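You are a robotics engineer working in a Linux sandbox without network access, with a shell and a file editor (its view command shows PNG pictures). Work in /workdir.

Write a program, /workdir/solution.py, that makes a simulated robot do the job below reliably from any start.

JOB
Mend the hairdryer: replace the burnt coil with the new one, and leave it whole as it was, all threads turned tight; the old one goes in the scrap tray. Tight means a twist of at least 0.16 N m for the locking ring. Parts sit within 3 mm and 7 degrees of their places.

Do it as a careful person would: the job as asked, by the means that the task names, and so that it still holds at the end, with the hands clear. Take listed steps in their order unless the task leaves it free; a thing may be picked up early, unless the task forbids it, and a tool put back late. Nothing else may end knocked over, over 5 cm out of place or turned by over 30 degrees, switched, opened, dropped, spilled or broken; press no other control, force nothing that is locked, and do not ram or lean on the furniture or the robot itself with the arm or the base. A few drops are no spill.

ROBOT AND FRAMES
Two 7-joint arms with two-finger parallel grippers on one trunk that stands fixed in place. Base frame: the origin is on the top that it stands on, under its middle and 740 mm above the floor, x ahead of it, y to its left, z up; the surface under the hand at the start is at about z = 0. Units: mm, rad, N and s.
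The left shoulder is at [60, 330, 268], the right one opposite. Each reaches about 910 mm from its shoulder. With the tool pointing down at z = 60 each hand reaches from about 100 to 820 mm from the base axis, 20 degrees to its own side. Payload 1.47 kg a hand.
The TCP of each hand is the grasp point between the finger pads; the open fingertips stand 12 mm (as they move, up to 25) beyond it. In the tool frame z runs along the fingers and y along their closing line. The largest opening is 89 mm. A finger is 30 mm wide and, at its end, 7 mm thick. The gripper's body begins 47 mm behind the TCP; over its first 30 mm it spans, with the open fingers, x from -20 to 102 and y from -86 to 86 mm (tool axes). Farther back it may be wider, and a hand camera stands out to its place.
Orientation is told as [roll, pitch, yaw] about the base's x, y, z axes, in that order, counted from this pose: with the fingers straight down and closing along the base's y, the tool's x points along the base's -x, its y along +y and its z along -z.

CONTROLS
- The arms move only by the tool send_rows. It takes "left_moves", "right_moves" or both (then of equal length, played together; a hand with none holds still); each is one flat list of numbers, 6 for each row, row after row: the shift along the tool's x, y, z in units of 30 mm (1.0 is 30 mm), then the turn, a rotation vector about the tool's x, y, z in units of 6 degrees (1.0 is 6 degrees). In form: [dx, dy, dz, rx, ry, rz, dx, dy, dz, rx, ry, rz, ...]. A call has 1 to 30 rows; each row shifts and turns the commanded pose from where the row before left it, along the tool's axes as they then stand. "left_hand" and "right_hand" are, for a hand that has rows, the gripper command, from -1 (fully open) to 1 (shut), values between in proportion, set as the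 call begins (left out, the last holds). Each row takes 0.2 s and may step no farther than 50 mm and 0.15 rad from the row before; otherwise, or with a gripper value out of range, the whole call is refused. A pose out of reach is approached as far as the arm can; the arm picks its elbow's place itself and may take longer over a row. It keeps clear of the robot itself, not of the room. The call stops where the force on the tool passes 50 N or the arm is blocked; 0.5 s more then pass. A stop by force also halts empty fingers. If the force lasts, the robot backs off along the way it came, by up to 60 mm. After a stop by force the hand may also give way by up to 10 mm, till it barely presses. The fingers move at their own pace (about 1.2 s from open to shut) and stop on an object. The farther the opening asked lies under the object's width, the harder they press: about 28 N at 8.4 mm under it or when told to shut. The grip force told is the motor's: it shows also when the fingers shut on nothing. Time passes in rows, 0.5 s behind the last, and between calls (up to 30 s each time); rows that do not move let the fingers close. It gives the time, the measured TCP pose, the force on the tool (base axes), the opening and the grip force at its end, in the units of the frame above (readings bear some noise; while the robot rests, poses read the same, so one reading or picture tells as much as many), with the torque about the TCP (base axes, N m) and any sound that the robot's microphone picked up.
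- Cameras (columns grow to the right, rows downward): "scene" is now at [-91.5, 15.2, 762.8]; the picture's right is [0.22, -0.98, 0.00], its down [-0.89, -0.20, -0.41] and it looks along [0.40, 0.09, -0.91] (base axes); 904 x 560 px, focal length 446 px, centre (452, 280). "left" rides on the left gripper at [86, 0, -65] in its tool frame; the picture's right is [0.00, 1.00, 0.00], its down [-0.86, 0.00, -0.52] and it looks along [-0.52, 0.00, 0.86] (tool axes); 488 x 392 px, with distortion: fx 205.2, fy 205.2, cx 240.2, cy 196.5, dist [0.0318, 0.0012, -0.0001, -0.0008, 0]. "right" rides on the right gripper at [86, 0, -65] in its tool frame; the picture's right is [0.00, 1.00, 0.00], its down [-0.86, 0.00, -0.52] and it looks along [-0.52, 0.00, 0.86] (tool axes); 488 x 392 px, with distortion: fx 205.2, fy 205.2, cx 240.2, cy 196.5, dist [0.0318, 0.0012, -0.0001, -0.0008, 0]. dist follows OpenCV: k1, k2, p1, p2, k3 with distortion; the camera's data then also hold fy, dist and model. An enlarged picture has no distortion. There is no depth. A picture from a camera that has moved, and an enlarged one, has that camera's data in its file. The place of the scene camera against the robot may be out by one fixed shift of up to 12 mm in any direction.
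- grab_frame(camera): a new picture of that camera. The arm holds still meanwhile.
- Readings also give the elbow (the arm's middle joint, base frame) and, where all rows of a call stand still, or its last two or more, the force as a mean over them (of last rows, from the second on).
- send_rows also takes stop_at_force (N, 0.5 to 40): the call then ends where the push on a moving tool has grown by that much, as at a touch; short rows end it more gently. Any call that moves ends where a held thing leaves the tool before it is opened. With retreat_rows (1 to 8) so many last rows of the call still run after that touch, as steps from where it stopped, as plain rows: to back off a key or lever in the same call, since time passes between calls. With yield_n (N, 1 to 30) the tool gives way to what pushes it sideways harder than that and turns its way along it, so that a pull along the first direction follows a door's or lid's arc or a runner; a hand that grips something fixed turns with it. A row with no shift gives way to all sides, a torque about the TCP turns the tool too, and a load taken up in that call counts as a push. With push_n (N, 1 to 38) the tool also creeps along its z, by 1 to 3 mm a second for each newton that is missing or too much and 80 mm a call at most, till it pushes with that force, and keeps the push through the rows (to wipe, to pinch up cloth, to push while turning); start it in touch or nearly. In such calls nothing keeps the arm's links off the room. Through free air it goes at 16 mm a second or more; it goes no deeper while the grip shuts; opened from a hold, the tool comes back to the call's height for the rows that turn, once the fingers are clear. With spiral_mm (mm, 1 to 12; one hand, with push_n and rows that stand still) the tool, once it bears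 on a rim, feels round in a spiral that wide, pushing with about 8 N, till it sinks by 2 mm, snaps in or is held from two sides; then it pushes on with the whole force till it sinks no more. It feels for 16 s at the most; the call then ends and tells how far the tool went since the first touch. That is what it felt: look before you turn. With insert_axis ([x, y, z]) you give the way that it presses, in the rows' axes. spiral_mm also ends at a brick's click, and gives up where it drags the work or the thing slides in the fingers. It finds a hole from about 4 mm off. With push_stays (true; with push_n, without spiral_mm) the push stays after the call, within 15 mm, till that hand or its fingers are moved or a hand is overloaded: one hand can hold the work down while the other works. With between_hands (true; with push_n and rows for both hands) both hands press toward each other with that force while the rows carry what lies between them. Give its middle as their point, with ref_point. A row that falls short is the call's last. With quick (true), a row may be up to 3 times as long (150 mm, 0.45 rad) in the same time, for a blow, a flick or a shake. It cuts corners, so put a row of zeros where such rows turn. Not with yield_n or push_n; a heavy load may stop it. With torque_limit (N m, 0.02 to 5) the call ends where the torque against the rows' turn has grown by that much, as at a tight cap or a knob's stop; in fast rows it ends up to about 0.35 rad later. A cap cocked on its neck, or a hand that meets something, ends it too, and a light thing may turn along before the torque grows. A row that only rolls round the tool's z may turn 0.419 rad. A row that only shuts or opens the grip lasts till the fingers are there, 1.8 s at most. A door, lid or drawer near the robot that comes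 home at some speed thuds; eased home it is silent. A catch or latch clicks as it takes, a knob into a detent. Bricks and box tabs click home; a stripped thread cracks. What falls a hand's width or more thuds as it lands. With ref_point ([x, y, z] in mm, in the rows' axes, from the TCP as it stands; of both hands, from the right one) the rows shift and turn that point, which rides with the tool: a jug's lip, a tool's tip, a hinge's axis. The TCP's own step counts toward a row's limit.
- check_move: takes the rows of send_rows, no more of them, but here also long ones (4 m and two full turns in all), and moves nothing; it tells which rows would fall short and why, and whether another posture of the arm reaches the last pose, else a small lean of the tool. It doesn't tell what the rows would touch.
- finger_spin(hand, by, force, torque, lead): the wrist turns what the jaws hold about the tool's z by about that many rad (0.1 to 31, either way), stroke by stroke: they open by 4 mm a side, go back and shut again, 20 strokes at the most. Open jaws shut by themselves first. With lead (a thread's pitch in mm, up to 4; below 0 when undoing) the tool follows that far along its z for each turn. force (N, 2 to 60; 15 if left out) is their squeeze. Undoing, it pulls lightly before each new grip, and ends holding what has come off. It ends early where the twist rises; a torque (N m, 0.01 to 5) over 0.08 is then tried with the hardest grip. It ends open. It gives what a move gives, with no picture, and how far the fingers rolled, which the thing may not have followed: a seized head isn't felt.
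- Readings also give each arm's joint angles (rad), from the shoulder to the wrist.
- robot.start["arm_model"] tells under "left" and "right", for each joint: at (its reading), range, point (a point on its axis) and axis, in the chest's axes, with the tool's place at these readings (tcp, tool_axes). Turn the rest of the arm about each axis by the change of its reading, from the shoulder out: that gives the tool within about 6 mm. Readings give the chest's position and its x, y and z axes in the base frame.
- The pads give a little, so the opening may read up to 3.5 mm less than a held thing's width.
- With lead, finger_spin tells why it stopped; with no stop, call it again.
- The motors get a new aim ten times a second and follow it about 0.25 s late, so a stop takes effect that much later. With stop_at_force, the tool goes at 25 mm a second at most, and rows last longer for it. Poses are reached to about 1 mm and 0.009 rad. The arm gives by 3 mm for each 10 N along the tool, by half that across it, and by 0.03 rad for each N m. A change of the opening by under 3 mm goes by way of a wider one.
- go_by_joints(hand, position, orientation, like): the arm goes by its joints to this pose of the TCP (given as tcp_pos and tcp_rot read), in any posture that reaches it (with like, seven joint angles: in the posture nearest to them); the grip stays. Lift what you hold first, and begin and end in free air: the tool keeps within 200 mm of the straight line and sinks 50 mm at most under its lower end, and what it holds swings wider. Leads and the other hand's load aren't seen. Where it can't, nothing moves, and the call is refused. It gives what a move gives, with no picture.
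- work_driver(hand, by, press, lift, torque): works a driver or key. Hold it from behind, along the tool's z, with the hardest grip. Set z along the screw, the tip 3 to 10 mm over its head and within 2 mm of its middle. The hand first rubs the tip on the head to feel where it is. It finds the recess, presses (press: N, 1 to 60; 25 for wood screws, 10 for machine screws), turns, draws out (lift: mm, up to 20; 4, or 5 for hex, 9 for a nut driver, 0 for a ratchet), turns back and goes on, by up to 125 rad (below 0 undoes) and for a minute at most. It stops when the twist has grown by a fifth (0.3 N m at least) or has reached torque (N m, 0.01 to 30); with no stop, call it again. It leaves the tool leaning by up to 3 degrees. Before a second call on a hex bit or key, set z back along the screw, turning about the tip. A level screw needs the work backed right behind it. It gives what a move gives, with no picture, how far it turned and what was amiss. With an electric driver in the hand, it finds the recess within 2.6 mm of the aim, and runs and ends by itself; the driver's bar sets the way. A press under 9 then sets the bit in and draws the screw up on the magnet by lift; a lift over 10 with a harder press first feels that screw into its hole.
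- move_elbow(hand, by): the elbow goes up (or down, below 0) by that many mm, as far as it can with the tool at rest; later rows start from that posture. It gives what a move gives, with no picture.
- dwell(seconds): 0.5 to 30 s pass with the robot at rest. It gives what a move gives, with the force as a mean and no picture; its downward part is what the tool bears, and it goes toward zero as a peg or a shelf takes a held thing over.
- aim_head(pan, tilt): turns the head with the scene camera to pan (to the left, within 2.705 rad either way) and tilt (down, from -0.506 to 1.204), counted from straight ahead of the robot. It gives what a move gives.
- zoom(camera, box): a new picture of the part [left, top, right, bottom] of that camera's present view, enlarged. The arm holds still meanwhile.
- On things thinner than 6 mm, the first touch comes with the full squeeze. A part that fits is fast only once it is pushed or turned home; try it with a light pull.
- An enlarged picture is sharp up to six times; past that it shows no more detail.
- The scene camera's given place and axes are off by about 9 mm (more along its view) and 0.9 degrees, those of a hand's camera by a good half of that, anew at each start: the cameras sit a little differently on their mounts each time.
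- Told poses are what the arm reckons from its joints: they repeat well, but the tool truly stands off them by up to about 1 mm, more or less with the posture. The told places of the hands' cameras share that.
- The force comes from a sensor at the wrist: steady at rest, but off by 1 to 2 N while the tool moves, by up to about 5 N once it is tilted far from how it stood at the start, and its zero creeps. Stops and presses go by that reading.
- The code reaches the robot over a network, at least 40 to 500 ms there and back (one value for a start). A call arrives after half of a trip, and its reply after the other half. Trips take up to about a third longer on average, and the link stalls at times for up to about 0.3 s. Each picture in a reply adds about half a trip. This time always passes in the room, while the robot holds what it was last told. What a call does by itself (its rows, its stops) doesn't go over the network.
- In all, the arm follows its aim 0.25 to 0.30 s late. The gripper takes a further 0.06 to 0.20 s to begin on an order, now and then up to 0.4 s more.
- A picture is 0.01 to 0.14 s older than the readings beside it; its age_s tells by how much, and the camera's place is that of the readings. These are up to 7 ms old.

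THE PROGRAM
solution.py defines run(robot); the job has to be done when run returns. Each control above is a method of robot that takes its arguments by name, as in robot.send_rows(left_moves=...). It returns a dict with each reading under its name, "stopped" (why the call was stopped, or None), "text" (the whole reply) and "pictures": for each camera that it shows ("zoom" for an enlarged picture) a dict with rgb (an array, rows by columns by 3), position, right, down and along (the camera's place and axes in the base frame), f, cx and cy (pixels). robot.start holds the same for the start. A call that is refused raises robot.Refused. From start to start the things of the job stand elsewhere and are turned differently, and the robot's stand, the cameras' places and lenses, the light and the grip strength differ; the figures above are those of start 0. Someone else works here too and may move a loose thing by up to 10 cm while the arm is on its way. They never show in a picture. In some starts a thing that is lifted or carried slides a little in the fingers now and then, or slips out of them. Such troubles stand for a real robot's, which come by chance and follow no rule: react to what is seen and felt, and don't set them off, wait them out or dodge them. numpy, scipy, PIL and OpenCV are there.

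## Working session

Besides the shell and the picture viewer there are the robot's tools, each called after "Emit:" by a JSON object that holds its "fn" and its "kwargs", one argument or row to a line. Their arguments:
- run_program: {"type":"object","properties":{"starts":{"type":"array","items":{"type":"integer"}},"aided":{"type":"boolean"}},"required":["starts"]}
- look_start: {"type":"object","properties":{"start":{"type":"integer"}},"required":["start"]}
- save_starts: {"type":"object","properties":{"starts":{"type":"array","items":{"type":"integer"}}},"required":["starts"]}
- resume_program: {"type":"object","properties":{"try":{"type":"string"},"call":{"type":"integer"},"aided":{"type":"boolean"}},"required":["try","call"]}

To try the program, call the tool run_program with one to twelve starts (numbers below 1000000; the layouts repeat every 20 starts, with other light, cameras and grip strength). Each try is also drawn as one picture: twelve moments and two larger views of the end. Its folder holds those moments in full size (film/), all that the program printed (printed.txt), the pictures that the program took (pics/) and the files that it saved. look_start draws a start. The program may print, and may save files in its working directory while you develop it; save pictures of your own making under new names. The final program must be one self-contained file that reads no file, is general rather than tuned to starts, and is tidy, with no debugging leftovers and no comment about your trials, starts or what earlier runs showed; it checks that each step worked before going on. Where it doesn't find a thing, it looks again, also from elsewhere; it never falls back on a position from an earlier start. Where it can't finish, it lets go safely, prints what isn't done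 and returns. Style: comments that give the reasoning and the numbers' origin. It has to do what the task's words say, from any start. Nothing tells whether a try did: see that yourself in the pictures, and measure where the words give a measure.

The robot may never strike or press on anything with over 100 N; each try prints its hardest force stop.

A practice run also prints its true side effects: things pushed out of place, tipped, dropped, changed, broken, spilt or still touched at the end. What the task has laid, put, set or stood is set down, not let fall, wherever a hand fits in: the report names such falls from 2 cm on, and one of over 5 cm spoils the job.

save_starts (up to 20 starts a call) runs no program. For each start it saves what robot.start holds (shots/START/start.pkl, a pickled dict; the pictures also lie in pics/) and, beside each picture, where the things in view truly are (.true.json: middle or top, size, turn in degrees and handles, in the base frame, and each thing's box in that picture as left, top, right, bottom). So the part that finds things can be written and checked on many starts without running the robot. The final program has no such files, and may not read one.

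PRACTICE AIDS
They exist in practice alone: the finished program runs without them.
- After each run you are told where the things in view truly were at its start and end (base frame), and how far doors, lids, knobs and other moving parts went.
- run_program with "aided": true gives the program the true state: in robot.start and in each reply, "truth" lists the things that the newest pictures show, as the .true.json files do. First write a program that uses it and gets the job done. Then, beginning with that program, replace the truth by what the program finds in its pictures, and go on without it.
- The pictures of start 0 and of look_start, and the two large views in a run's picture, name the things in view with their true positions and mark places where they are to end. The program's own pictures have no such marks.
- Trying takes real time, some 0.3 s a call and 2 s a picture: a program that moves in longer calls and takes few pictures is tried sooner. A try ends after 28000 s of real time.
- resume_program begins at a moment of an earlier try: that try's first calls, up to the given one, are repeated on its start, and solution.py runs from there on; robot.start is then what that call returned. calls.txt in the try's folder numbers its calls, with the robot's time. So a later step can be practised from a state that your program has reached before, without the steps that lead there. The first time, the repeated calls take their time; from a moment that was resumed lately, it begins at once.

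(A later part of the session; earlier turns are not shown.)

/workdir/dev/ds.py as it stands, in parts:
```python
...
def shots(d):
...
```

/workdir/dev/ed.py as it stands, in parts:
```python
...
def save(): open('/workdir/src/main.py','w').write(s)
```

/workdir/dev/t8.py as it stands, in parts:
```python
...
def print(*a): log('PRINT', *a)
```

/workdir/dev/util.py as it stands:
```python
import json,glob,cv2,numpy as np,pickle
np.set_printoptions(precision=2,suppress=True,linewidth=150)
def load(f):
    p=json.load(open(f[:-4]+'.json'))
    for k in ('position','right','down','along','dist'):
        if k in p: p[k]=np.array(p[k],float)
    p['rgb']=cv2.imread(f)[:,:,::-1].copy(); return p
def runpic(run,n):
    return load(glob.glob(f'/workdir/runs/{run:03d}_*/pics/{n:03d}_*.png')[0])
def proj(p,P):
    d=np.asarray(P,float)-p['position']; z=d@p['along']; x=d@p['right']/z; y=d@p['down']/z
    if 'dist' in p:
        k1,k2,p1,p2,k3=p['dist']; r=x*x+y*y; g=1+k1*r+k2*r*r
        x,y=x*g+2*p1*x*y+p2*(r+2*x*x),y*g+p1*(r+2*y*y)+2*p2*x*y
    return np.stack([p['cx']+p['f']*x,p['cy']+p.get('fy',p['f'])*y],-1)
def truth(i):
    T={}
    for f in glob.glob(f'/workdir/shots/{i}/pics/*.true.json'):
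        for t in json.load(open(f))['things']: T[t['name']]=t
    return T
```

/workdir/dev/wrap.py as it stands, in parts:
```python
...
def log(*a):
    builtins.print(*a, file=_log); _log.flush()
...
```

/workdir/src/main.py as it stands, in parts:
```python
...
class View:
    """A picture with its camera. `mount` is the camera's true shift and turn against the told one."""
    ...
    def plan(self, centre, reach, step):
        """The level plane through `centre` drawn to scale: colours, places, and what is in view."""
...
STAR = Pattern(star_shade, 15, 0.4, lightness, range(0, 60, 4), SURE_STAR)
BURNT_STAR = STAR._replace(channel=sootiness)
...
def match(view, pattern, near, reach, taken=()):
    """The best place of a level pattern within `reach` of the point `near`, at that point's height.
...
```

Emit:
{"fn": "run_program", "kwargs": {
  "starts": [202,203,204,206,214,220],
  "aided": true
}}

```text
start 202: the simulator could not run this start; take another

start 203: the program ran to its end; ended at 558 s after 456 calls; force stops 0; side effects: none; picture: runs/058_start203/film.png
truly, at the start (base frame, mm): coil middle [278.0, 34.0, 27.0], turned 180.0 degrees; rear shell middle [385.0, 209.0, 114.0], turned -135.0 degrees; locking ring middle [385.0, 209.0, 74.0], turned -135.0 degrees; scrap top [166.0, -110.0, 4.0], turned -135.0 degrees; jam pot middle [421.0, 513.0, 18.0], turned -149.0 degrees; leaflet middle [588.0, -21.0, 133.0], turned -148.0 degrees; scrap tray middle [166.0, -110.0, 15.0], turned -135.0 degrees
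truly, at the end (base frame, mm): coil middle [385.0, 209.0, 72.0], turned -136.0 degrees; heat shield middle [455.0, 150.0, 21.0], turned -148.0 degrees; fan motor middle [515.0, 74.0, 23.0], turned -117.0 degrees; fan wheel middle [551.0, 77.0, 19.0], turned -109.0 degrees; rear shell middle [436.0, 318.0, 39.0], turned -135.0 degrees; locking ring middle [437.0, 318.0, 9.0], turned -42.0 degrees; burnt coil middle [167.0, -111.0, 31.0], turned -135.0 degrees; scrap top [166.0, -110.0, 4.0], turned -135.0 degrees; leaflet middle [588.0, -22.0, 133.0], turned -148.0 degrees
n.py", line 771, in find
    raise Trouble(f"the {parts[-1].name} is not to be seen anywhere")
<run_path>.Trouble: the fan is not to be seen anywhere

start 204: the program ran to its end; ended at 908 s after 799 calls; force stops 0; side effects: none; picture: runs/058_start204/film.png
truly, at the start (base frame, mm): coil middle [247.0, 193.0, 27.0], turned 3.0 degrees; rear shell middle [350.0, 173.0, 114.0], turned -135.0 degrees; locking ring middle [350.0, 173.0, 74.0], turned -135.0 degrees; scrap top [153.0, -96.0, 4.0], turned -144.0 degrees; leaflet middle [529.0, 16.0, 133.0], turned -150.0 degrees; jam pot middle [385.0, 477.0, 18.0], turned -149.0 degrees; scrap tray middle [153.0, -96.0, 15.0], turned -144.0 degrees
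truly, at the end (base frame, mm): coil middle [351.0, 173.0, 72.0], turned 41.0 degrees; heat shield middle [325.0, 286.0, 21.0], turned 158.0 degrees; fan motor middle [363.0, 394.0, 23.0], turned 167.0 degrees; fan wheel middle [361.0, 396.0, 49.0], turned 152.0 degrees; rear shell middle [418.0, 272.0, 39.0], turned -135.0 degrees; locking ring middle [418.0, 272.0, 9.0], turned -132.0 degrees; burnt coil middle [154.0, -98.0, 31.0], turned -135.0 degrees; scrap top [153.0, -96.0, 4.0], turned -144.0 degrees; leaflet middle [529.0, 16.0, 133.0], turned -150.0 degrees; jam pot middle [385.0, 477.0, 18.0], turned -149.0 degrees; scrap tray middle [153.0, -96.0, 15.0], turned -144.0 degrees
py", line 771, in find
    raise Trouble(f"the {parts[-1].name} is not to be seen anywhere")
<run_path>.Trouble: the motor is not to be seen anywhere

start 206: the program ran to its end; ended at 687 s after 492 calls; force stops 1, the hardest at 50 N; side effects: none; picture: runs/058_start206/film.png
truly, at the start (base frame, mm): coil middle [187.0, 110.0, 27.0], turned 132.0 degrees; rear shell middle [421.0, 244.0, 114.0], turned -135.0 degrees; locking ring middle [421.0, 244.0, 74.0], turned -135.0 degrees; scrap top [202.0, -74.0, 4.0], turned -135.0 degrees; leaflet middle [552.0, -12.0, 133.0], turned -137.0 degrees; jam pot middle [456.0, 548.0, 18.0], turned -149.0 degrees; scrap tray middle [202.0, -74.0, 15.0], turned -135.0 degrees
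truly, at the end (base frame, mm): heat shield middle [421.0, 244.0, 77.0], turned -119.0 degrees; fan motor middle [420.0, 244.0, 123.0], turned -106.0 degrees; fan wheel middle [421.0, 244.0, 138.0], turned -108.0 degrees; rear shell middle [469.0, 354.0, 39.0], turned -135.0 degrees; locking ring middle [469.0, 354.0, 9.0], turned -48.0 degrees; burnt coil middle [205.0, -75.0, 31.0], turned -135.0 degrees; scrap top [202.0, -74.0, 4.0], turned -135.0 degrees; leaflet middle [552.0, -12.0, 133.0], turned -137.0 degrees; jam pot middle [456.0, 548.0, 18.0], turned -149.0 degrees; scrap tray middle [202.0, -74.0, 15.0], turned -135.0 degrees

start 214: the program ran to its end; ended at 562 s after 347 calls; force stops 1, the hardest at 50 N; side effects: none; picture: runs/058_start214/film.png
truly, at the start (base frame, mm): coil middle [97.0, 65.0, 27.0], turned -53.0 degrees; rear shell middle [279.0, 173.0, 114.0], turned -135.0 degrees; locking ring middle [279.0, 173.0, 74.0], turned -135.0 degrees; scrap top [60.0, -145.0, 4.0], turned -135.0 degrees; leaflet middle [466.0, 20.0, 133.0], turned -141.0 degrees; jam pot middle [315.0, 477.0, 18.0], turned -149.0 degrees
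truly, at the end (base frame, mm): coil middle [279.0, 174.0, 72.0], turned -16.0 degrees; heat shield middle [368.0, 195.0, 21.0], turned -67.0 degrees; fan motor middle [507.0, 263.0, 23.0], turned 61.0 degrees; fan wheel middle [507.0, 263.0, 38.0], turned -124.0 degrees; rear shell middle [331.0, 281.0, 39.0], turned -135.0 degrees; locking ring middle [331.0, 281.0, 9.0], turned -95.0 degrees; burnt coil middle [61.0, -147.0, 31.0], turned -135.0 degrees; scrap top [60.0, -145.0, 4.0], turned -135.0 degrees; leaflet middle [466.0, 20.0, 133.0], turned -141.0 degrees
row 17 (left hand): the force on the tool passed its limit at 50 N (the readings are from after the stop); the commanded pose is now the measured one

start 220: the program ran to its end; ended at 544 s after 347 calls; force stops 0; side effects: none; picture: runs/058_start220/film.png
truly, at the start (base frame, mm): coil middle [162.0, 265.0, 27.0], turned -152.0 degrees; rear shell middle [315.0, 279.0, 114.0], turned -135.0 degrees; locking ring middle [315.0, 279.0, 74.0], turned -135.0 degrees; scrap top [150.0, 32.0, 4.0], turned 53.0 degrees; leaflet middle [438.0, -40.0, 133.0], turned -127.0 degrees; jam pot middle [350.0, 583.0, 18.0], turned -149.0 degrees; scrap tray middle [150.0, 32.0, 15.0], turned 53.0 degrees
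truly, at the end (base frame, mm): coil middle [162.0, 265.0, 27.0], turned -152.0 degrees; heat shield middle [435.0, 270.0, 28.0], turned -135.0 degrees; fan motor middle [434.0, 270.0, 74.0], turned -135.0 degrees; fan wheel middle [434.0, 270.0, 89.0], turned -135.0 degrees; rear shell middle [346.0, 396.0, 39.0], turned -135.0 degrees; locking ring middle [345.0, 396.0, 9.0], turned -134.0 degrees; burnt coil middle [150.0, 31.0, 31.0], turned -135.0 degrees; scrap top [150.0, 32.0, 4.0], turned 53.0 degrees; scrap tray middle [150.0, 32.0, 15.0], turned 53.0 degrees; leaflet middle [438.0, -40.0, 133.0], turned -127.0 degrees
, line 771, in find
    raise Trouble(f"the {parts[-1].name} is not to be seen anywhere")
<run_path>.Trouble: the new coil is not to be seen anywhere
```

```bash
cd /workdir; grep "^TEST\|^PRINT" runs/058_*/log.txt | cut -c10-220; echo; grep -v "check \| zoom \|^        truth" runs/058_start220/log.txt | grep -n "" | sed -n '/fit\/find\|find\/hover/,$p' | tail -130 | cut -c1-170
```

```text
start203/log.txt:TEST 0 fit 154.72248238700408
start203/log.txt:TEST drop motor stack at [444. 194. 175.] wide 3
start203/log.txt:TEST   gap 29.9
start203/log.txt:PRINT Once more: the motor stack slipped from the fingers.
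start203/log.txt:TEST   fell shield[455, 150, 21]t90  motor[515, 74, 23]t0  wheel[551, 77, 19]t102
start203/log.txt:TEST   -> 259 s shield[455, 150, 21]t90  motor[515, 74, 23]t0  wheel[551, 77, 19]t102
start204/log.txt:TEST 0 fit 55.925165438526264
start204/log.txt:TEST drop motor stack at [298. 288.  95.] wide 3
start204/log.txt:TEST   gap 37.2
start204/log.txt:PRINT Once more: the motor stack slipped from the fingers.
start204/log.txt:TEST   fell shield[311, 271, 28]t0  motor[311, 271, 74]t0  wheel[350, 175, 171]t0
start204/log.txt:TEST   found [('shield with the motor', [311.0, 270.0, 0.0], False), ('fan', [548.0, 269.0, 0.0], False)] shield[311, 271, 28]t0  motor[311, 271, 74]t0  wheel[549, 269, 8]t0
start204/log.txt:PRINT Once more: the shield with the motor does not stand as it was put.
start204/log.txt:TEST   fell shield[350, 173, 77]t0  motor[350, 173, 123]t0
start204/log.txt:TEST   found [('shield with the motor', [350.0, 172.0, 49.0], False), ('fan', [549.0, 269.0, 0.0], False)] shield[350, 173, 77]t0  motor[350, 173, 123]t0  wheel[549, 269, 8]t0
start204/log.txt:TEST   -> 136 s shield[351, 173, 77]t0  motor[350, 173, 123]t0  wheel[350, 173, 138]t0
start204/log.txt:TEST 1 set_aside 93.15331761398222
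start204/log.txt:TEST drop motor stack at [350. 173. 195.] wide 3
start204/log.txt:TEST   gap 30.0
start204/log.txt:PRINT Once more: the motor stack slipped from the fingers.
start204/log.txt:TEST   fell shield[350, 173, 77]t0  motor[351, 174, 123]t0  wheel[351, 174, 138]t0
start204/log.txt:TEST   found [('motor stack', [351.0, 174.0, 49.0], False)] shield[350, 173, 76]t0  motor[351, 174, 123]t0  wheel[351, 174, 137]t0
start204/log.txt:TEST   -> 63 s shield[297, 282, 28]t0  motor[298, 282, 74]t0  wheel[298, 282, 89]t0
start204/log.txt:TEST 2 fit 106.26836953809782
start204/log.txt:TEST drop motor stack at [322. 246. 135.] wide 3
start204/log.txt:TEST   gap 29.7
start204/log.txt:PRINT Once more: the motor stack slipped from the fingers.
start204/log.txt:TEST   fell shield[325, 286, 21]t90  motor[363, 394, 23]t0  wheel[361, 396, 49]t32
start204/log.txt:TEST   -> 415 s shield[325, 286, 21]t90  motor[363, 394, 23]t0  wheel[361, 396, 49]t32
start206/log.txt:TEST 0 fit 31.28306389666296
start206/log.txt:TEST drop motor stack at [350. 343.  95.] wide 3
start206/log.txt:TEST   gap 38.2
start206/log.txt:PRINT Once more: the motor stack slipped from the fingers.
start206/log.txt:TEST   fell shield[365, 325, 28]t0  motor[366, 325, 74]t0  wheel[421, 244, 170]t0
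start206/log.txt:TEST   found [('shield with the motor', [367.0, 326.0, 0.0], False), ('fan', [364.0, 436.0, 0.0], False)] shield[365, 325, 28]t0  motor[366, 325, 74]t0  wheel[364, 435, 8]t0
start206/log.txt:TEST   -> 137 s shield[421, 244, 77]t0  motor[420, 245, 123]t0  wheel[420, 246, 138]t0
start206/log.txt:TEST 1 set_aside 197.1048020595807
start206/log.txt:TEST drop motor stack at [379. 310. 125.] wide 3
start206/log.txt:TEST   gap 30.2
start206/log.txt:PRINT Once more: the motor stack slipped from the fingers.
start206/log.txt:TEST   fell shield[379, 319, 28]t1  motor[381, 319, 74]t1  wheel[381, 319, 89]t1
start206/log.txt:TEST   found [('motor stack', [379.0, 320.0, 0.0], False)] shield[379, 319, 28]t0  motor[379, 319, 74]t0  wheel[379, 319, 89]t0
start206/log.txt:TEST   -> 41 s shield[379, 319, 28]t0  motor[379, 319, 74]t0  wheel[379, 319, 89]t0
start206/log.txt:TEST 2 fit 35.14620147613419
start206/log.txt:TEST drop motor stack at [379. 320.  95.] wide 3
start206/log.txt:TEST   gap 37.4
start206/log.txt:PRINT Once more: the motor stack slipped from the fingers.
start206/log.txt:TEST   fell shield[376, 319, 28]t0  motor[376, 319, 74]t0  wheel[418, 245, 171]t0
start206/log.txt:TEST   found [('shield with the motor', [377.0, 320.0, 0.0], False), ('fan', [364.0, 436.0, 0.0], False)] shield[376, 319, 28]t0  motor[376, 319, 74]t0  wheel[361, 436, 8]t0
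start206/log.txt:TEST   -> 95 s shield[421, 244, 77]t0  motor[421, 244, 123]t0  wheel[421, 244, 138]t0
start206/log.txt:TEST 3 set_aside 46.2548440199667
start206/log.txt:TEST drop motor stack at [422. 245. 150.] wide 3
start206/log.txt:TEST   gap 36.7
start206/log.txt:PRINT Once more: the motor stack slipped from the fingers.
start206/log.txt:TEST   fell shield[420, 244, 77]t0  motor[419, 245, 123]t0  wheel[420, 246, 162]t0
start206/log.txt:TEST   found [('shield with the motor', [420.0, 246.0, 49.0], False), ('fan', [350.0, 341.0, 0.0], False)] shield[420, 244, 77]t0  motor[420, 245, 123]t0  wheel[347, 340, 8]t0
start206/log.txt:TEST   -> 69 s shield[598, 375, 28]t0  motor[597, 375, 74]t0  wheel[347, 340, 8]t0
start206/log.txt:TEST 4 fit None
start206/log.txt:TEST   -> 49 s shield[421, 244, 77]t0  motor[420, 244, 123]t0  wheel[421, 244, 138]t0
start214/log.txt:TEST 0 fit 21.70468531842233
start214/log.txt:TEST drop motor stack at [442. 249.  75.] wide 3
start214/log.txt:TEST   gap 40.7
start214/log.txt:TEST   -> 53 s shield[278, 174, 77]t0  motor[278, 174, 123]t0  wheel[278, 174, 138]t0
start214/log.txt:TEST 1 set_aside 160.7706617402364
start214/log.txt:TEST drop motor stack at [347. 192. 155.] wide 3
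start214/log.txt:TEST   gap 30.4
start214/log.txt:PRINT Once more: the motor stack slipped from the fingers.
start214/log.txt:TEST   fell shield[368, 195, 21]t90  motor[507, 263, 23]t0  wheel[507, 263, 38]t0
start214/log.txt:TEST   -> 155 s shield[368, 195, 21]t90  motor[507, 263, 23]t0  wheel[507, 263, 38]t0
```

```bash
cd /workdir; grep -v "check \| zoom \|^        truth" runs/058_start220/log.txt > /tmp/l220.txt; grep -n "scrap/find_tray\|fit/find\|find/hover" /tmp/l220.txt | head -20; wc -l /tmp/l220.txt; sed -n 1,60p /tmp/l220.txt | cut -c1-150 | grep -n "STAR\|look_round"
```

```text
113:[130] grab_frame scrap/find_tray/picture {'camera': 'left'}
129:[152] grab_frame scrap/find_tray/picture {'camera': 'left'}
325 /tmp/l220.txt
16:[21] survey/look_round/head_looks n=0 {'pan': 0.22, 'tilt': 1.15} t=34.7 [369.5 400.7 349.5] [   0.2   -0.1 -135. ] F [0.1, 0.0, -0.2] T [0.01, 0.0, 0
17:[22] grab_frame look_round/head_looks/picture {'camera': 'scene'}
19:       match STAR 0.12 [360.3  555.62  54.  ] 44
20:       match STAR 0.83 [165.17 266.89  54.  ] 28
```

View /workdir/runs/058_start220/film.png

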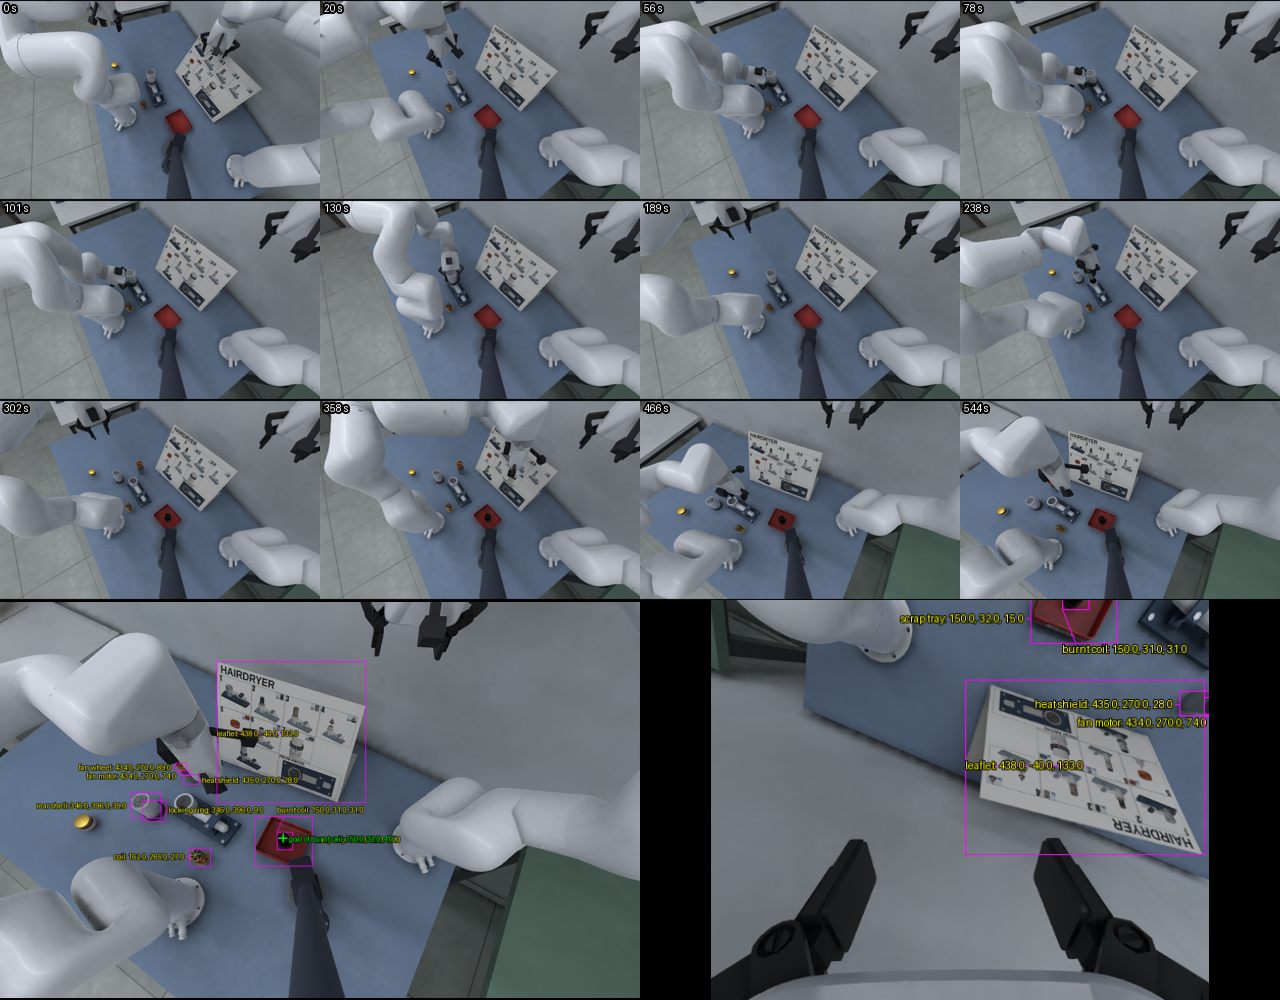

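```bash
cd /workdir; sed -n 108,200p /tmp/l220.txt | cut -c1-190; grep -n "" runs/058_start220/log.txt | grep -A40 "\[152\]" | grep -v truth | cut -c1-260 | head -50
```

```text
[124] put/lower/send_rows n=10 {'stop_at_force': 4} t=245.3 [434.1 269.6  52.9] [ -0.1   0.  168.8] F [0.0, 0.3, 0.3] T [-0.01, 0.03, 0.02] gap 40.8 27.7 STOP stopped in row 10 (left hand): 
[125] put/set_gap/send_rows n=1 {'left_hand': -0.46} t=246.8 [434.1 269.6  52.9] [ -0.1  -0.1 168.8] F [0.3, 0.1, 0.1] T [-0.01, 0.03, 0.01] gap 64.8 0.1  
[126] set_aside/put/send_rows n=6  t=248.9 [433.3 269.3 141.3] [ -0.1   0.  168.8] F [0.2, 0.6, -0.1] T [-0.07, 0.03, 0.02] gap 64.8 0.0  
       match HUB 0.64 [433.42 269.69  96.  ] 0
[129] hover/go/send_rows n=15  t=253.7 [151.4  38.6 220.1] [  0.    0.  107.2] F [0.1, 0.1, -0.1] T [-0.01, 0.0, 0.01] gap 64.8 0.0  
[130] grab_frame scrap/find_tray/picture {'camera': 'left'}
[132] hover/go/send_rows n=13  t=257.9 [314.3 279.9 145.2] [  0.    0.  128.9] F [0.4, 0.0, 0.4] T [-0.01, 0.04, 0.02] gap 64.8 0.1  
       match BURNT_STAR 0.68 [313.93 279.41  99.  ] 44
[134] line_up/set_gap/send_rows n=1 {'left_hand': -0.28} t=259.9 [313.8 279.4 144.7] [  0.    0.  128.8] F [0.2, 0.5, 0.0] T [-0.06, 0.02, 0.01] gap 56.8 0.1  
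[136] approach/go/send_rows n=7  t=262.6 [314.  279.5 145.2] [ -0.2  -0.1 168.7] F [0.1, 0.1, 0.2] T [-0.01, 0.01, 0.02] gap 56.8 0.1  
       match BURNT_STAR 0.63 [313.98 279.54  99.  ] 44
[139] scrap/take/send_rows n=1  t=264.5 [313.7 279.4 137.1] [ -0.2  -0.2 168.6] F [0.3, 0.0, -0.1] T [0.0, 0.03, 0.02] gap 56.8 0.0  
[140] scrap/take/send_rows n=8 {'stop_at_force': 5} t=267.0 [314.6 279.1 101.8] [  0.3   0.  168.6] F [0.1, 0.3, -0.1] T [-0.04, 0.01, 0.02] gap 56.8 0.0  
[141] take/set_gap/send_rows n=1 {'left_hand': 0.51} t=268.6 [314.5 279.2 101.9] [  0.3   0.1 168.6] F [0.3, 0.2, 0.4] T [-0.02, 0.03, 0.02] gap 32.0 25.6  
[142] scrap/take/send_rows n=11 {'stop_at_force': 12} t=271.7 [313.6 280.  153. ] [  0.3   0.1 168.7] F [0.1, 0.2, -0.1] T [-0.02, 0.0, 0.02] gap 32.0 25.8  
[144] approach/go/send_rows n=23  t=277.4 [149.8  31.3  84.1] [  0.    0.1 168.7] F [0.7, 0.3, -0.2] T [-0.02, 0.09, 0.02] gap 32.0 25.6  
[146] put/lower/send_rows n=10 {'stop_at_force': 4} t=280.6 [150.6  32.1  60.9] [  0.    0.1 168.7] F [0.5, 0.7, -0.3] T [-0.09, 0.05, 0.02] gap 32.0 25.1 STOP stopped in row 10 (left hand):
[147] put/set_gap/send_rows n=1 {'left_hand': -0.28} t=282.1 [150.6  32.1  60.9] [  0.    0.1 168.7] F [0.4, 0.7, 0.0] T [-0.09, 0.05, 0.02] gap 56.8 0.0  
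[148] scrap/put/send_rows n=3  t=283.5 [149.8  32.2 103.9] [  0.    0.1 168.7] F [0.5, 0.5, -0.1] T [-0.06, 0.06, 0.02] gap 56.8 0.1  
       match BURNT_STAR 0.79 [150.33  32.07  58.  ] 44
[151] hover/go/send_rows n=13  t=287.9 [150.1  32.1 220.3] [  0.2  -0.2 107. ] F [0.4, 0.6, 0.0] T [-0.08, 0.06, 0.02] gap 56.8 0.0  
[152] grab_frame scrap/find_tray/picture {'camera': 'left'}
[154] hover/go/send_rows n=1  t=289.7 [150.5  32.6 198.1] [  0.2  -0.2 107.1] F [0.1, 0.3, -0.2] T [-0.04, 0.01, 0.02] gap 56.8 0.0  
       match BURNT_STAR 0.83 [149.79  32.36  58.  ] 44
[157] hover/go/send_rows n=6  t=292.8 [204.6 153.4 193.8] [  0.   -0.2 109. ] F [0.1, 0.7, -0.1] T [-0.09, 0.01, 0.02] gap 56.8 0.1  
       match STAR 0.77 [162.57 266.08  54.  ] 28
[160] hover/go/send_rows n=4  t=295.5 [203.7 153.5 280.5] [ -0.1   0.  109. ] F [0.2, 0.4, 0.0] T [-0.05, 0.02, 0.02] gap 56.8 0.1  
       match COIL_SIDE 0.72 [159.72 274.69  19.5 ] 288
[163] travel/go/send_rows n=19  t=301.7 [368.8 400.7 349.8] [   0.2   -0.1 -134.6] F [0.1, 0.4, 0.1] T [-0.05, 0.01, 0.02] gap 56.8 0.1  
[164] find/places/head_looks n=0 {'pan': 0.22, 'tilt': 1.15} t=303.1 [368.9 400.4 349.8] [   0.2    0.  -134.7] F [0.0, 0.4, -0.1] T [-0.05, -0.01, 0.02] gap 56.8 0.1  
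[165] grab_frame places/head_looks/picture {'camera': 'scene'}
       match STAR 0.81 [155.61  36.85  54.  ] 44
       match COIL_SIDE 0.21 [115.75  25.66  19.5 ] 294
       match STAR 0.23 [323.96  -0.31  54.  ] 56
       match COIL_SIDE 0.23 [205.58  42.48  19.5 ] 231
       match STAR 0.23 [601.86  73.35  54.  ] 52
       match COIL_SIDE 0.46 [601.14 109.2   19.5 ] 276
       match STAR 0.83 [165.21 266.93  54.  ] 28
       match COIL_SIDE 0.69 [170.68 272.43  19.5 ] 222
       match STAR 0.27 [342.78 415.26  54.  ] 32
       match COIL_SIDE 0.27 [184.   278.81  19.5 ] 207
       match STAR 0.27 [443.36 275.35  54.  ] 28
       match COIL_SIDE 0.58 [468.86 287.51  19.5 ] 30
       match STAR 0.28 [92.86  1.16 54.  ] 32
       match COIL_SIDE 0.25 [165.12 -13.05  19.5 ] 234
       match STAR 0.31 [316.37 -36.41  54.  ] 0
       match COIL_SIDE 0.23 [ 358.08 -212.62   19.5 ] 327
       match STAR 0.21 [617.66 -83.99  54.  ] 40
       match COIL_SIDE 0.25 [ 589.65 -107.79   19.5 ] 168
       match STAR 0.30 [132.3  649.78  54.  ] 44
       match COIL_SIDE 0.19 [-15.29 510.08  19.5 ] 453
       match STAR 0.20 [305.47 550.53  54.  ] 4
       match COIL_SIDE 0.38 [370.25 608.35  19.5 ] 234
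       match STAR 0.20 [585.89 647.62  54.  ] 44
       match COIL_SIDE 0.00 [413.77 456.6   19.5 ] 216
[179] hover/go/send_rows n=18  t=324.8 [267.7 205.  193.4] [ -0.1   0.1 149. ] F [-0.1, 0.4, -0.3] T [-0.04, 0.0, 0.02] gap 56.8 0.1  
       match STAR 0.76 [161.99 266.28  54.  ] 28
[182] hover/go/send_rows n=4  t=327.4 [268.1 205.6 280.7] [ -0.1   0.2 149.1] F [0.4, 0.1, -0.2] T [-0.02, 0.05, 0.02] gap 56.8 0.0  
       match COIL_SIDE 0.72 [155.8  270.02  19.5 ] 327
[185] hover/go/send_rows n=11  t=331.8 [155.4  36.5 193.5] [  0.   -0.2 107.9] F [-0.1, 0.5, -0.2] T [-0.07, -0.01, 0.02] gap 56.8 0.0  
       match STAR 0.86 [148.98  34.05  54.  ] 44
[188] hover/go/send_rows n=4  t=334.4 [155.9  37.6 280.1] [  0.   -0.1 108. ] F [0.0, 0.1, -0.4] T [-0.02, -0.01, 0.02] gap 56.8 0.0  
       match COIL_SIDE 0.07 [179.22  74.16  19.5 ] 309
[191] hover/go/send_rows n=9  t=338.7 [216.3 161.6 193.4] [  0.2   0.1 112.6] F [0.1, 0.5, -0.2] T [-0.06, 0.02, 0.02] gap 56.8 0.0  
       match STAR 0.78 [162.41 266.19  54.  ] 28
[194] hover/go/send_rows n=4  t=341.4 [216.3 161.7 279.8] [  0.   -0.1 112.6] F [0.2, 0.1, -0.2] T [0.0, 0.03, 0.02] gap 56.8 0.0  
       match COIL_SIDE 0.72 [159.7 272.7  19.5] 294
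[197] hover/go/send_rows n=14  t=346.7 [469.4 287.5 194. ] [  0.    0.1 134.2] F [0.0, 0.3, 0.3] T [-0.05, -0.01, 0.02] gap 56.8 0.0  
       match STAR 0.29 [386.53 268.7   54.  ] 32
[200] hover/go/send_rows n=4  t=349.4 [468.7 287.3 280.8] [ -0.1   0.2 134.1] F [-0.1, 0.0, -0.4] T [0.01, -0.02, 0.02] gap 56.8 0.0  
       match COIL_SIDE 0.63 [401.1  280.36  19.5 ] 339
[203] hover/go/send_rows n=15  t=355.0 [315.3 -36.2 194. ] [ 0.  -0.1 84.7] F [0.0, 0.9, -0.4] T [-0.1, 0.01, 0.02] gap 56.8 0.0  
       match STAR 0.30 [211.95 -10.79  54.  ] 52
[206] hover/go/send_rows n=4  t=357.7 [316.4 -36.4 280.6] [ 0.1 -0.1 84.9] F [0.1, 0.5, 0.1] T [-0.07, 0.01, 0.01] gap 56.8 0.1  
       match COIL_SIDE 0.05 [191.51  65.19  19.5 ] 324
[209] hover/go/send_rows n=11  t=362.3 [204.4 153.7 193.7] [  0.    0.  109.1] F [0.4, 0.3, -0.1] T [-0.04, 0.05, 0.02] gap 56.8 0.0  
       match STAR 0.78 [162.89 266.1   54.  ] 28
[212] hover/go/send_rows n=4  t=365.0 [204.4 153.6 279.5] [  0.    0.1 109.1] F [0.4, 0.2, 0.2] T [-0.01, 0.05, 0.01] gap 56.8 0.0  
       match COIL_SIDE 0.72 [159.66 274.41  19.5 ] 288
[215] travel/go/send_rows n=11  t=369.5 [420.6 120.2 389.7] [  0.   -0.2 150.1] F [0.0, 0.1, -0.2] T [-0.01, 0.0, 0.01] gap 56.8 0.1  
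[216] find/places/head_looks n=0 {'pan': 0.65, 'tilt': 1.15} t=371.2 [420.1 120.  389.6] [ -0.1  -0.2 150. ] F [0.0, 0.4, -0.3] T [-0.06, 0.0, 0.01] gap 56.8 0.1  
[217] grab_frame places/head_looks/picture {'camera': 'scene'}
       match STAR 0.80 [152.52  39.08  54.  ] 44
       match COIL_SIDE 0.23 [111.56  31.72  19.5 ] 288
       match STAR 0.23 [320.73   3.71  54.  ] 52
       match COIL_SIDE 0.25 [204.43  46.64  19.5 ] 228
       match STAR 0.24 [586.12  53.94  54.  ] 40
       match COIL_SIDE 0.47 [600.83 108.89  19.5 ] 270
       match STAR 0.85 [161.57 269.14  54.  ] 28
       match COIL_SIDE 0.68 [167.13 274.11  19.5 ] 219
       match STAR 0.27 [373.16 409.03  54.  ] 4
       match COIL_SIDE 0.24 [184.   280.81  19.5 ] 201
       match STAR 0.28 [456.53 289.05  54.  ] 44
272:[152] grab_frame scrap/find_tray/picture {'camera': 'left'}
281:[153] check hover/go/can_follow every row is in reach
282:[154] hover/go/send_rows n=1  t=289.7 [150.5  32.6 198.1] [  0.2  -0.2 107.1] F [0.1, 0.3, -0.2] T [-0.04, 0.01, 0.02] gap 56.8 0.0  
283:[155] zoom find/look_for/zoom {'camera': 'left', 'box': [79, 36, 396, 292]}
292:       match BURNT_STAR 0.83 [149.79  32.36  58.  ] 44
293:[156] check hover/go/can_follow every row is in reach
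294:[157] hover/go/send_rows n=6  t=292.8 [204.6 153.4 193.8] [  0.   -0.2 109. ] F [0.1, 0.7, -0.1] T [-0.09, 0.01, 0.02] gap 56.8 0.1  
295:[158] zoom find/look_for/zoom {'camera': 'left', 'box': [114, 145, 363, 344]}
304:       match STAR 0.77 [162.57 266.08  54.  ] 28
305:[159] check hover/go/can_follow every row is in reach
306:[160] hover/go/send_rows n=4  t=295.5 [203.7 153.5 280.5] [ -0.1   0.  109. ] F [0.2, 0.4, 0.0] T [-0.05, 0.02, 0.02] gap 56.8 0.1  
307:[161] zoom find/look_for_toppled/zoom {'camera': 'left', 'box': [141, 120, 337, 277]}
```

```bash
cd /workdir; cat dev/ds.py; ls runs/058_start220/pics | sed -n 1,40p | tr '\n' ' '; ls shots | tr '\n' ' '; cat dev/wrap.py
```

```text
"""Pictures of a run with the truth that was logged beside them."""
import sys,re; sys.path.insert(0,'/workdir/dev')
from util import *
def shots(d):
    d='/workdir/runs/'+d
    L=open(d+'/log.txt').read().split('\n')
    zs=sorted(glob.glob(d+'/pics/*_zoom.png'),key=lambda f:int(f.split('/')[-1].split('_')[0]))
    k=-1; cur=None; out=[]
    for l in L:
        if m:=re.match(r'\[(\d+)\] zoom (\S+) .*camera\': \'(\w+)',l):
            k+=1; cur=dict(n=int(m[1]),ctx=m[2],cam=m[3],f=zs[k] if k<len(zs) else None,truth={},match=[]); out.append(cur)
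        elif l.startswith('['): cur=None
        elif cur and (m:=re.match(r'\s+truth (.*?) (\[.*?\]) (\[.*?\]) yaw (\S+) tilt (\S+)',l)): cur['truth'][m[1]]=(np.array(eval(m[2])),eval(m[4]),eval(m[5]))
        elif cur and l.strip().startswith('match'): cur['match'].append(l.strip())
    return out
def crop(f,P,r,W=320,label=''):
    p=load(f); uv=proj(p,P); d=(np.array(P)-p['position'])@p['along']; h=r*p['f']/d
    H_,W_=p['rgb'].shape[:2]
    if not(0<uv[0]<W_ and 0<uv[1]<H_): return None
    M=np.array([[W/2/h,0,W/2-uv[0]*W/2/h],[0,W/2/h,W/2-uv[1]*W/2/h]])
    im=cv2.warpAffine(p['rgb'],M,(W,W),flags=cv2.INTER_CUBIC)[:,:,::-1].copy()
    cv2.putText(im,label,(4,16),0,0.5,(0,255,255),1); return im
def sheet(ims,cols):
    ims=[i for i in ims if i is not None]
    while len(ims)%cols: ims.append(ims[0]*0)
    cv2.imwrite('/workdir/pics/m.png',np.vstack([np.hstack(ims[k:k+cols]) for k in range(0,len(ims),cols)]))
000_left.json 000_left.png 000_right.json 000_right.png 000_scene.json 000_scene.png 010_scene.json 010_scene.png 011_zoom.json 011_zoom.png 015_zoom.json 015_zoom.png 018_zoom.json 018_zoom.png 022_zoom.json 022_zoom.png 027_scene.json 027_scene.png 028_zoom.json 028_zoom.png 029_zoom.json 029_zoom.png 112_scene.json 112_scene.png 113_zoom.json 113_zoom.png 114_zoom.json 114_zoom.png 117_zoom.json 117_zoom.png 122_zoom.json 122_zoom.png 135_zoom.json 135_zoom.png 138_zoom.json 138_zoom.png 144_zoom.json 144_zoom.png 156_zoom.json 156_zoom.png 0 1 10 11 12 13 14 15 16 17 18 19 2 3 4 5 6 7 8 9 

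# ---- development wrapper (not part of the final file)
import builtins, traceback, sys, time as _time
np.set_printoptions(precision=2, suppress=True, linewidth=200)
_log = open('log.txt', 'w')
def log(*a):
    builtins.print(*a, file=_log); _log.flush()
class Spy:
    def __init__(s, r):
        s._r = r; s.start = r.start; s.Refused = r.Refused; s.n = 0
    def __getattr__(s, name):
        f = getattr(s._r, name)
        def call(**kw):
            who = [fr.name for fr in traceback.extract_stack()[:-1] if fr.name not in ('call', 'follow', 'move', 'run', 'mend', '<genexpr>', 'persist', 'carry', '<module>', 'wrapped', '_run', '<lambda>', '_run_code', '_run_module_as_main', 'run_path', '_run_module_code')][-3:]
            try: r = f(**kw)
            except Exception as e:
                log('REFUSED', name, who, e); raise
            s.n += 1
            o = {k: v for k, v in kw.items() if not k.endswith('_moves')}
            if name == 'check_move':
                log(f'[{s.n}] check', '/'.join(who), r['text'][:160].replace('\n', ' | '))
            elif name in ('zoom', 'grab_frame'):
                log(f'[{s.n}] {name}', '/'.join(who), o)
                for t in r.get('truth', []) or []:
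                    if t['name'] not in ('leaflet', 'jam pot', 'scrap'): log('        truth', t['name'], t.get('centre'), t.get('size'), 'yaw', t.get('yaw'), 'tilt', t.get('tilt'), t.get('foot_top_z'))
            else:
                n = len(kw.get('left_moves', kw.get('right_moves', []))) // 6
                ex = [l for l in r['text'].split('\n') if not l.startswith(('left_', 'right_', 'clock', 'chest', 'head', 'stops so', 'left joints', 'right joints', 'stopped in'))]
                log(f"[{s.n}] {'/'.join(who)} n={n}", {k: (round(v, 2) if isinstance(v, float) else v) for k, v in o.items()} or '', f"t={r['clock']}", np.array(r['left_tcp_pos']), np.degrees(r['left_tcp_rot']).round(1), 'F', r['left_wrist_force'], 'T', r['left_ft_torque'], 'gap', r['left_finger_gap'], r['left_grasp_force'], 'STOP ' + str(r['stopped'])[:200] if r['stopped'] else '', ' | '.join(ex)[:600])
            return r
        return call
def _trace(name):
    f = globals()[name]
    def wrapped(*a, **k):
        h = f(*a, **k)
        if traceback.extract_stack()[-2].name not in ('<genexpr>',): log('      ', name, next((k for k, v in globals().items() if v is a[1]), 'other'), f'{h.score:.2f}', h.point, h.angle)
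        return h
    globals()[name] = wrapped
_trace('match'); _trace('match_by_size')
def print(*a):
    log('PRINT', *a); builtins.print(*a)
_run = run
def run(robot):
    try: _run(Spy(robot))
    except Exception:
        log(traceback.format_exc()); raise
```

```bash
cd /workdir; cat dev/util.py | head -30; cat > dev/e11.py <<'EOF'
import sys; sys.path.insert(0,'/workdir/dev'); sys.path.insert(0,'/workdir/src')
from ds import *
import main as M, pickle, os
rows=[]
for d in sorted(os.listdir('/workdir/runs')):
    if not os.path.exists(f'/workdir/runs/{d}/log.txt') or int(d[:3])<20: continue
    try: S=shots(d)
    except Exception as e: continue
    for s in S:
        if s['cam']!='left' or not s['f']: continue
        for m in s['match']:
            q=re.match(r'match (BURNT_STAR|STAR) (\S+) \[\s*(\S+)\s+(\S+)\s+(\S+?)\s*\]',m)
            if not q or float(q[2])<0.47: continue
            P=np.array([float(q[k]) for k in (3,4,5)])
            p=load(s['f']); v=M.View(p,np.zeros(6))
            pat=M.STAR if q[1]=='STAR' else M.BURNT_STAR
            h=M.match(v,pat,P,8)
            if h.score<0.45: continue
            rgb=v.plan(h.point,15,1)[0]
            rows.append(dict(d=d,n=s['n'],f=s['f'],pat=q[1],P=h.point,rgb=rgb,score=h.score,tab=np.percentile(v.rgb.reshape(-1,3),[25,50,75],axis=0)))
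pickle.dump(rows,open('/workdir/dev/coils.pkl','wb')); print(len(rows))
EOF
time python3 dev/e11.py
```

```text
import json,glob,cv2,numpy as np,pickle
np.set_printoptions(precision=2,suppress=True,linewidth=150)
def load(f):
    p=json.load(open(f[:-4]+'.json'))
    for k in ('position','right','down','along','dist'):
        if k in p: p[k]=np.array(p[k],float)
    p['rgb']=cv2.imread(f)[:,:,::-1].copy(); return p
def runpic(run,n):
    return load(glob.glob(f'/workdir/runs/{run:03d}_*/pics/{n:03d}_*.png')[0])
def proj(p,P):
    d=np.asarray(P,float)-p['position']; z=d@p['along']; x=d@p['right']/z; y=d@p['down']/z
    if 'dist' in p:
        k1,k2,p1,p2,k3=p['dist']; r=x*x+y*y; g=1+k1*r+k2*r*r
        x,y=x*g+2*p1*x*y+p2*(r+2*x*x),y*g+p1*(r+2*y*y)+2*p2*x*y
    return np.stack([p['cx']+p['f']*x,p['cy']+p.get('fy',p['f'])*y],-1)
def truth(i):
    T={}
    for f in glob.glob(f'/workdir/shots/{i}/pics/*.true.json'):
        for t in json.load(open(f))['things']: T[t['name']]=t
    return T
444
real	0m19.079s
user	0m18.621s
sys	0m0.176s
```

```bash
cd /workdir; cat > dev/e12.py <<'EOF'
import pickle,numpy as np,cv2
np.set_printoptions(precision=2,suppress=True,linewidth=170)
R=pickle.load(open('/workdir/dev/coils.pkl','rb'))
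print(len(set(r['d'] for r in R)))
F=[]
for r in R:
    a=r['rgb']; L=np.log(a+10)
    F.append([np.percentile(a[...,1]-a[...,2],85), np.percentile(a[...,0]-a[...,2],85), np.percentile(a[...,1],85), np.percentile(a[...,0],50), np.percentile(L[...,0]-L[...,2],85), r['tab'][1,1]])
F=np.array(F)
o=np.argsort(F[:,0])
ims=[]
for k in o[::max(1,len(o)//120)]:
    im=cv2.resize(np.clip(R[k]['rgb'][:,:,::-1]*1.5,0,255).astype(np.uint8),(96,96),interpolation=cv2.INTER_NEAREST)
    cv2.putText(im,f"{F[k,0]:.0f} {F[k,1]:.0f} {F[k,2]:.0f}",(1,10),0,0.35,(0,255,0),1); cv2.putText(im,R[k]['pat'][0]+R[k]['d'][:3]+R[k]['d'][9:],(1,92),0,0.35,(0,255,255),1); ims.append(im)
while len(ims)%15: ims.append(ims[0]*0)
cv2.imwrite('/workdir/pics/m.png',np.vstack([np.hstack(ims[k:k+15]) for k in range(0,len(ims),15)]))
np.save('/workdir/dev/coilF.npy',F)
EOF
python3 dev/e12.py
```

```text
50
```

View /workdir/pics/m.png

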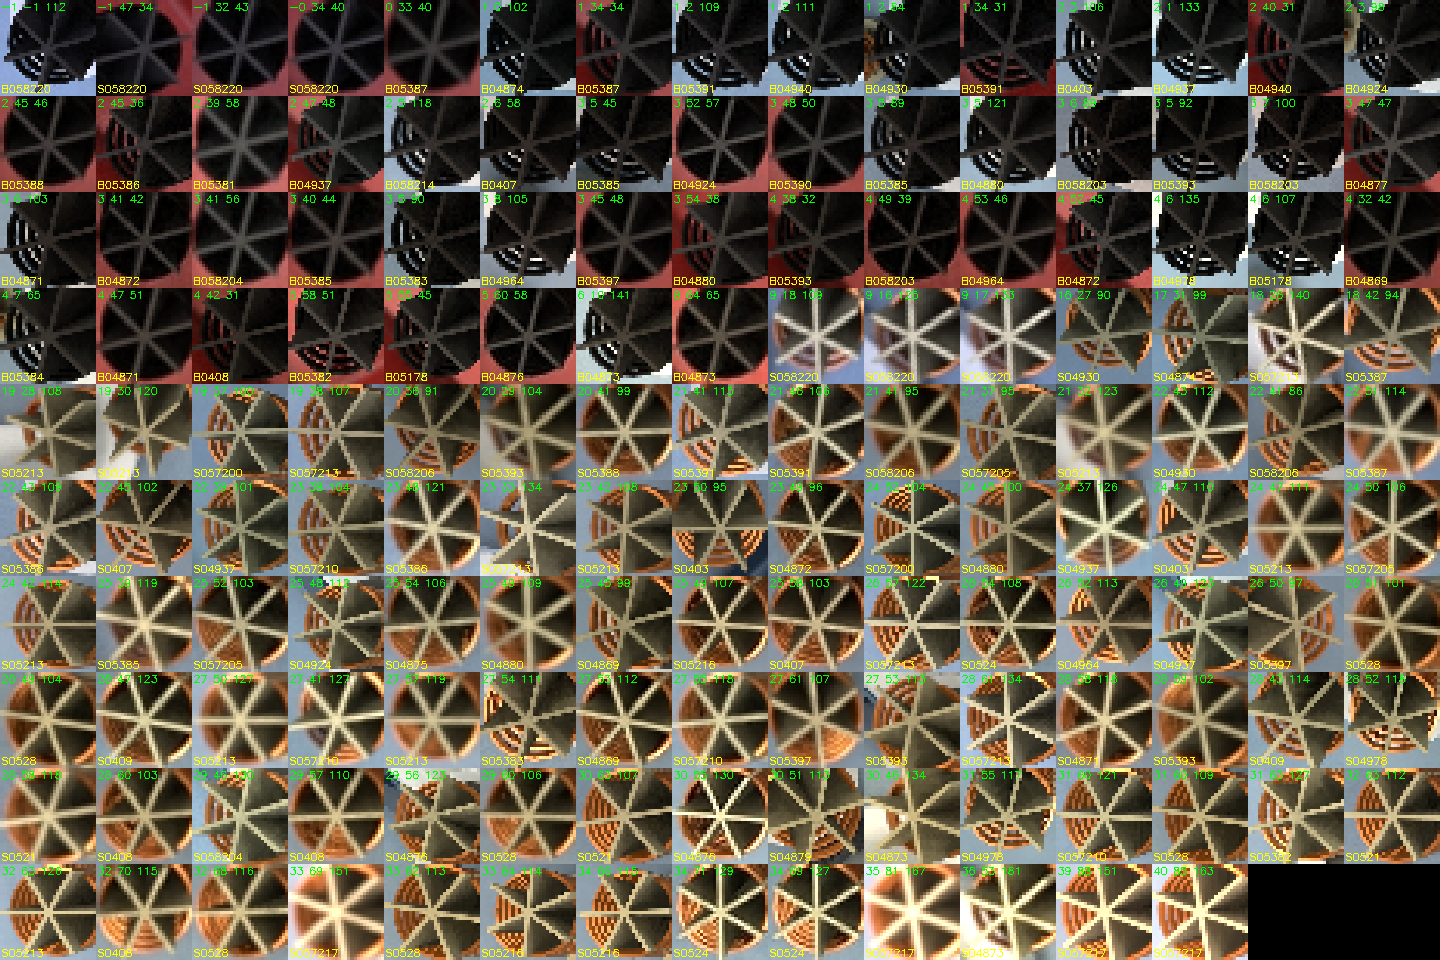

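```bash
cd /workdir; cat > dev/e13.py <<'EOF'
import pickle,numpy as np,cv2
np.set_printoptions(precision=2,suppress=True,linewidth=170)
R=pickle.load(open('/workdir/dev/coils.pkl','rb')); F=np.load('/workdir/dev/coilF.npy')
new=F[:,0]>7.5
t=np.arange(-15,16); r=np.hypot(*np.meshgrid(t,t))
def show(name,f):
    v=np.array([f(x) for x in R])
    print(f'{name:28s} old',np.percentile(v[~new],[0,2,50,98,100]),' new',np.percentile(v[new],[0,2,50,98,100]))
show('centre G',lambda x:x['rgb'][r<=1.5][:,1].mean())
show('centre R',lambda x:x['rgb'][r<=1.5][:,0].mean())
show('r<6 p85 R',lambda x:np.percentile(x['rgb'][r<=6][:,0],85))
show('r<6 mean R',lambda x:x['rgb'][r<=6][:,0].mean())
show('r<6 mean G',lambda x:x['rgb'][r<=6][:,1].mean())
show('r<4 mean',lambda x:x['rgb'][r<=4].mean())
show('r<6 mean R / tab75',lambda x:x['rgb'][r<=6][:,0].mean()/x['tab'][2,0])
show('r<6 mean R / tab50',lambda x:x['rgb'][r<=6][:,0].mean()/x['tab'][1,0])
show('r<6 G-B',lambda x:np.percentile((x['rgb'][...,1]-x['rgb'][...,2])[r<=6],85))
show('r<6 R-B',lambda x:np.percentile((x['rgb'][...,0]-x['rgb'][...,2])[r<=6],85))
show('sq5 mean R',lambda x:x['rgb'][10:21,10:21,0].mean())
show('sq5 mean 2R-B',lambda x:(2*x['rgb'][10:21,10:21,0]-x['rgb'][10:21,10:21,2]).mean())
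show('sq5 mean RG',lambda x:x['rgb'][10:21,10:21,:2].mean())
EOF
python3 dev/e13.py
```

```text
centre G                     old [21.19 24.31 35.09 52.78 58.85]  new [ 56.59  86.66 125.78 180.86 197.24]
centre R                     old [24.22 26.19 37.4  56.89 60.17]  new [ 62.7   91.54 135.36 202.6  228.01]
r<6 p85 R                    old [26.54 27.89 38.25 58.74 60.79]  new [ 64.22  95.14 134.62 198.55 209.2 ]
r<6 mean R                   old [16.44 18.69 24.37 36.98 42.44]  new [ 38.05  66.24  90.93 141.66 164.8 ]
r<6 mean G                   old [14.39 16.42 22.73 35.28 38.71]  new [ 33.46  59.41  81.38 124.17 140.35]
r<4 mean                     old [17.54 18.74 27.74 39.43 47.7 ]  new [ 42.72  64.84  93.22 144.14 164.82]
r<6 mean R / tab75           old [0.19 0.22 0.25 0.29 0.31]  new [0.27 0.74 0.91 1.08 1.2 ]
r<6 mean R / tab50           old [0.21 0.24 0.29 0.35 0.39]  new [0.3  0.85 1.01 1.19 1.33]
r<6 G-B                      old [-1.86 -1.53  3.    5.1   8.43]  new [ 7.81 10.44 26.3  39.83 42.32]
r<6 R-B                      old [-1.25 -0.99  5.93  9.61 14.98]  new [13.58 15.66 37.2  63.53 69.16]
sq5 mean R                   old [17.38 18.57 25.15 36.97 42.22]  new [ 38.06  63.78  89.37 139.98 161.82]
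sq5 mean 2R-B                old [18.12 18.78 28.75 40.67 51.9 ]  new [ 47.95  82.82 118.59 191.51 217.3 ]
sq5 mean RG                  old [16.6  18.33 24.28 36.25 40.28]  new [ 35.84  61.9   85.27 132.73 149.85]
```

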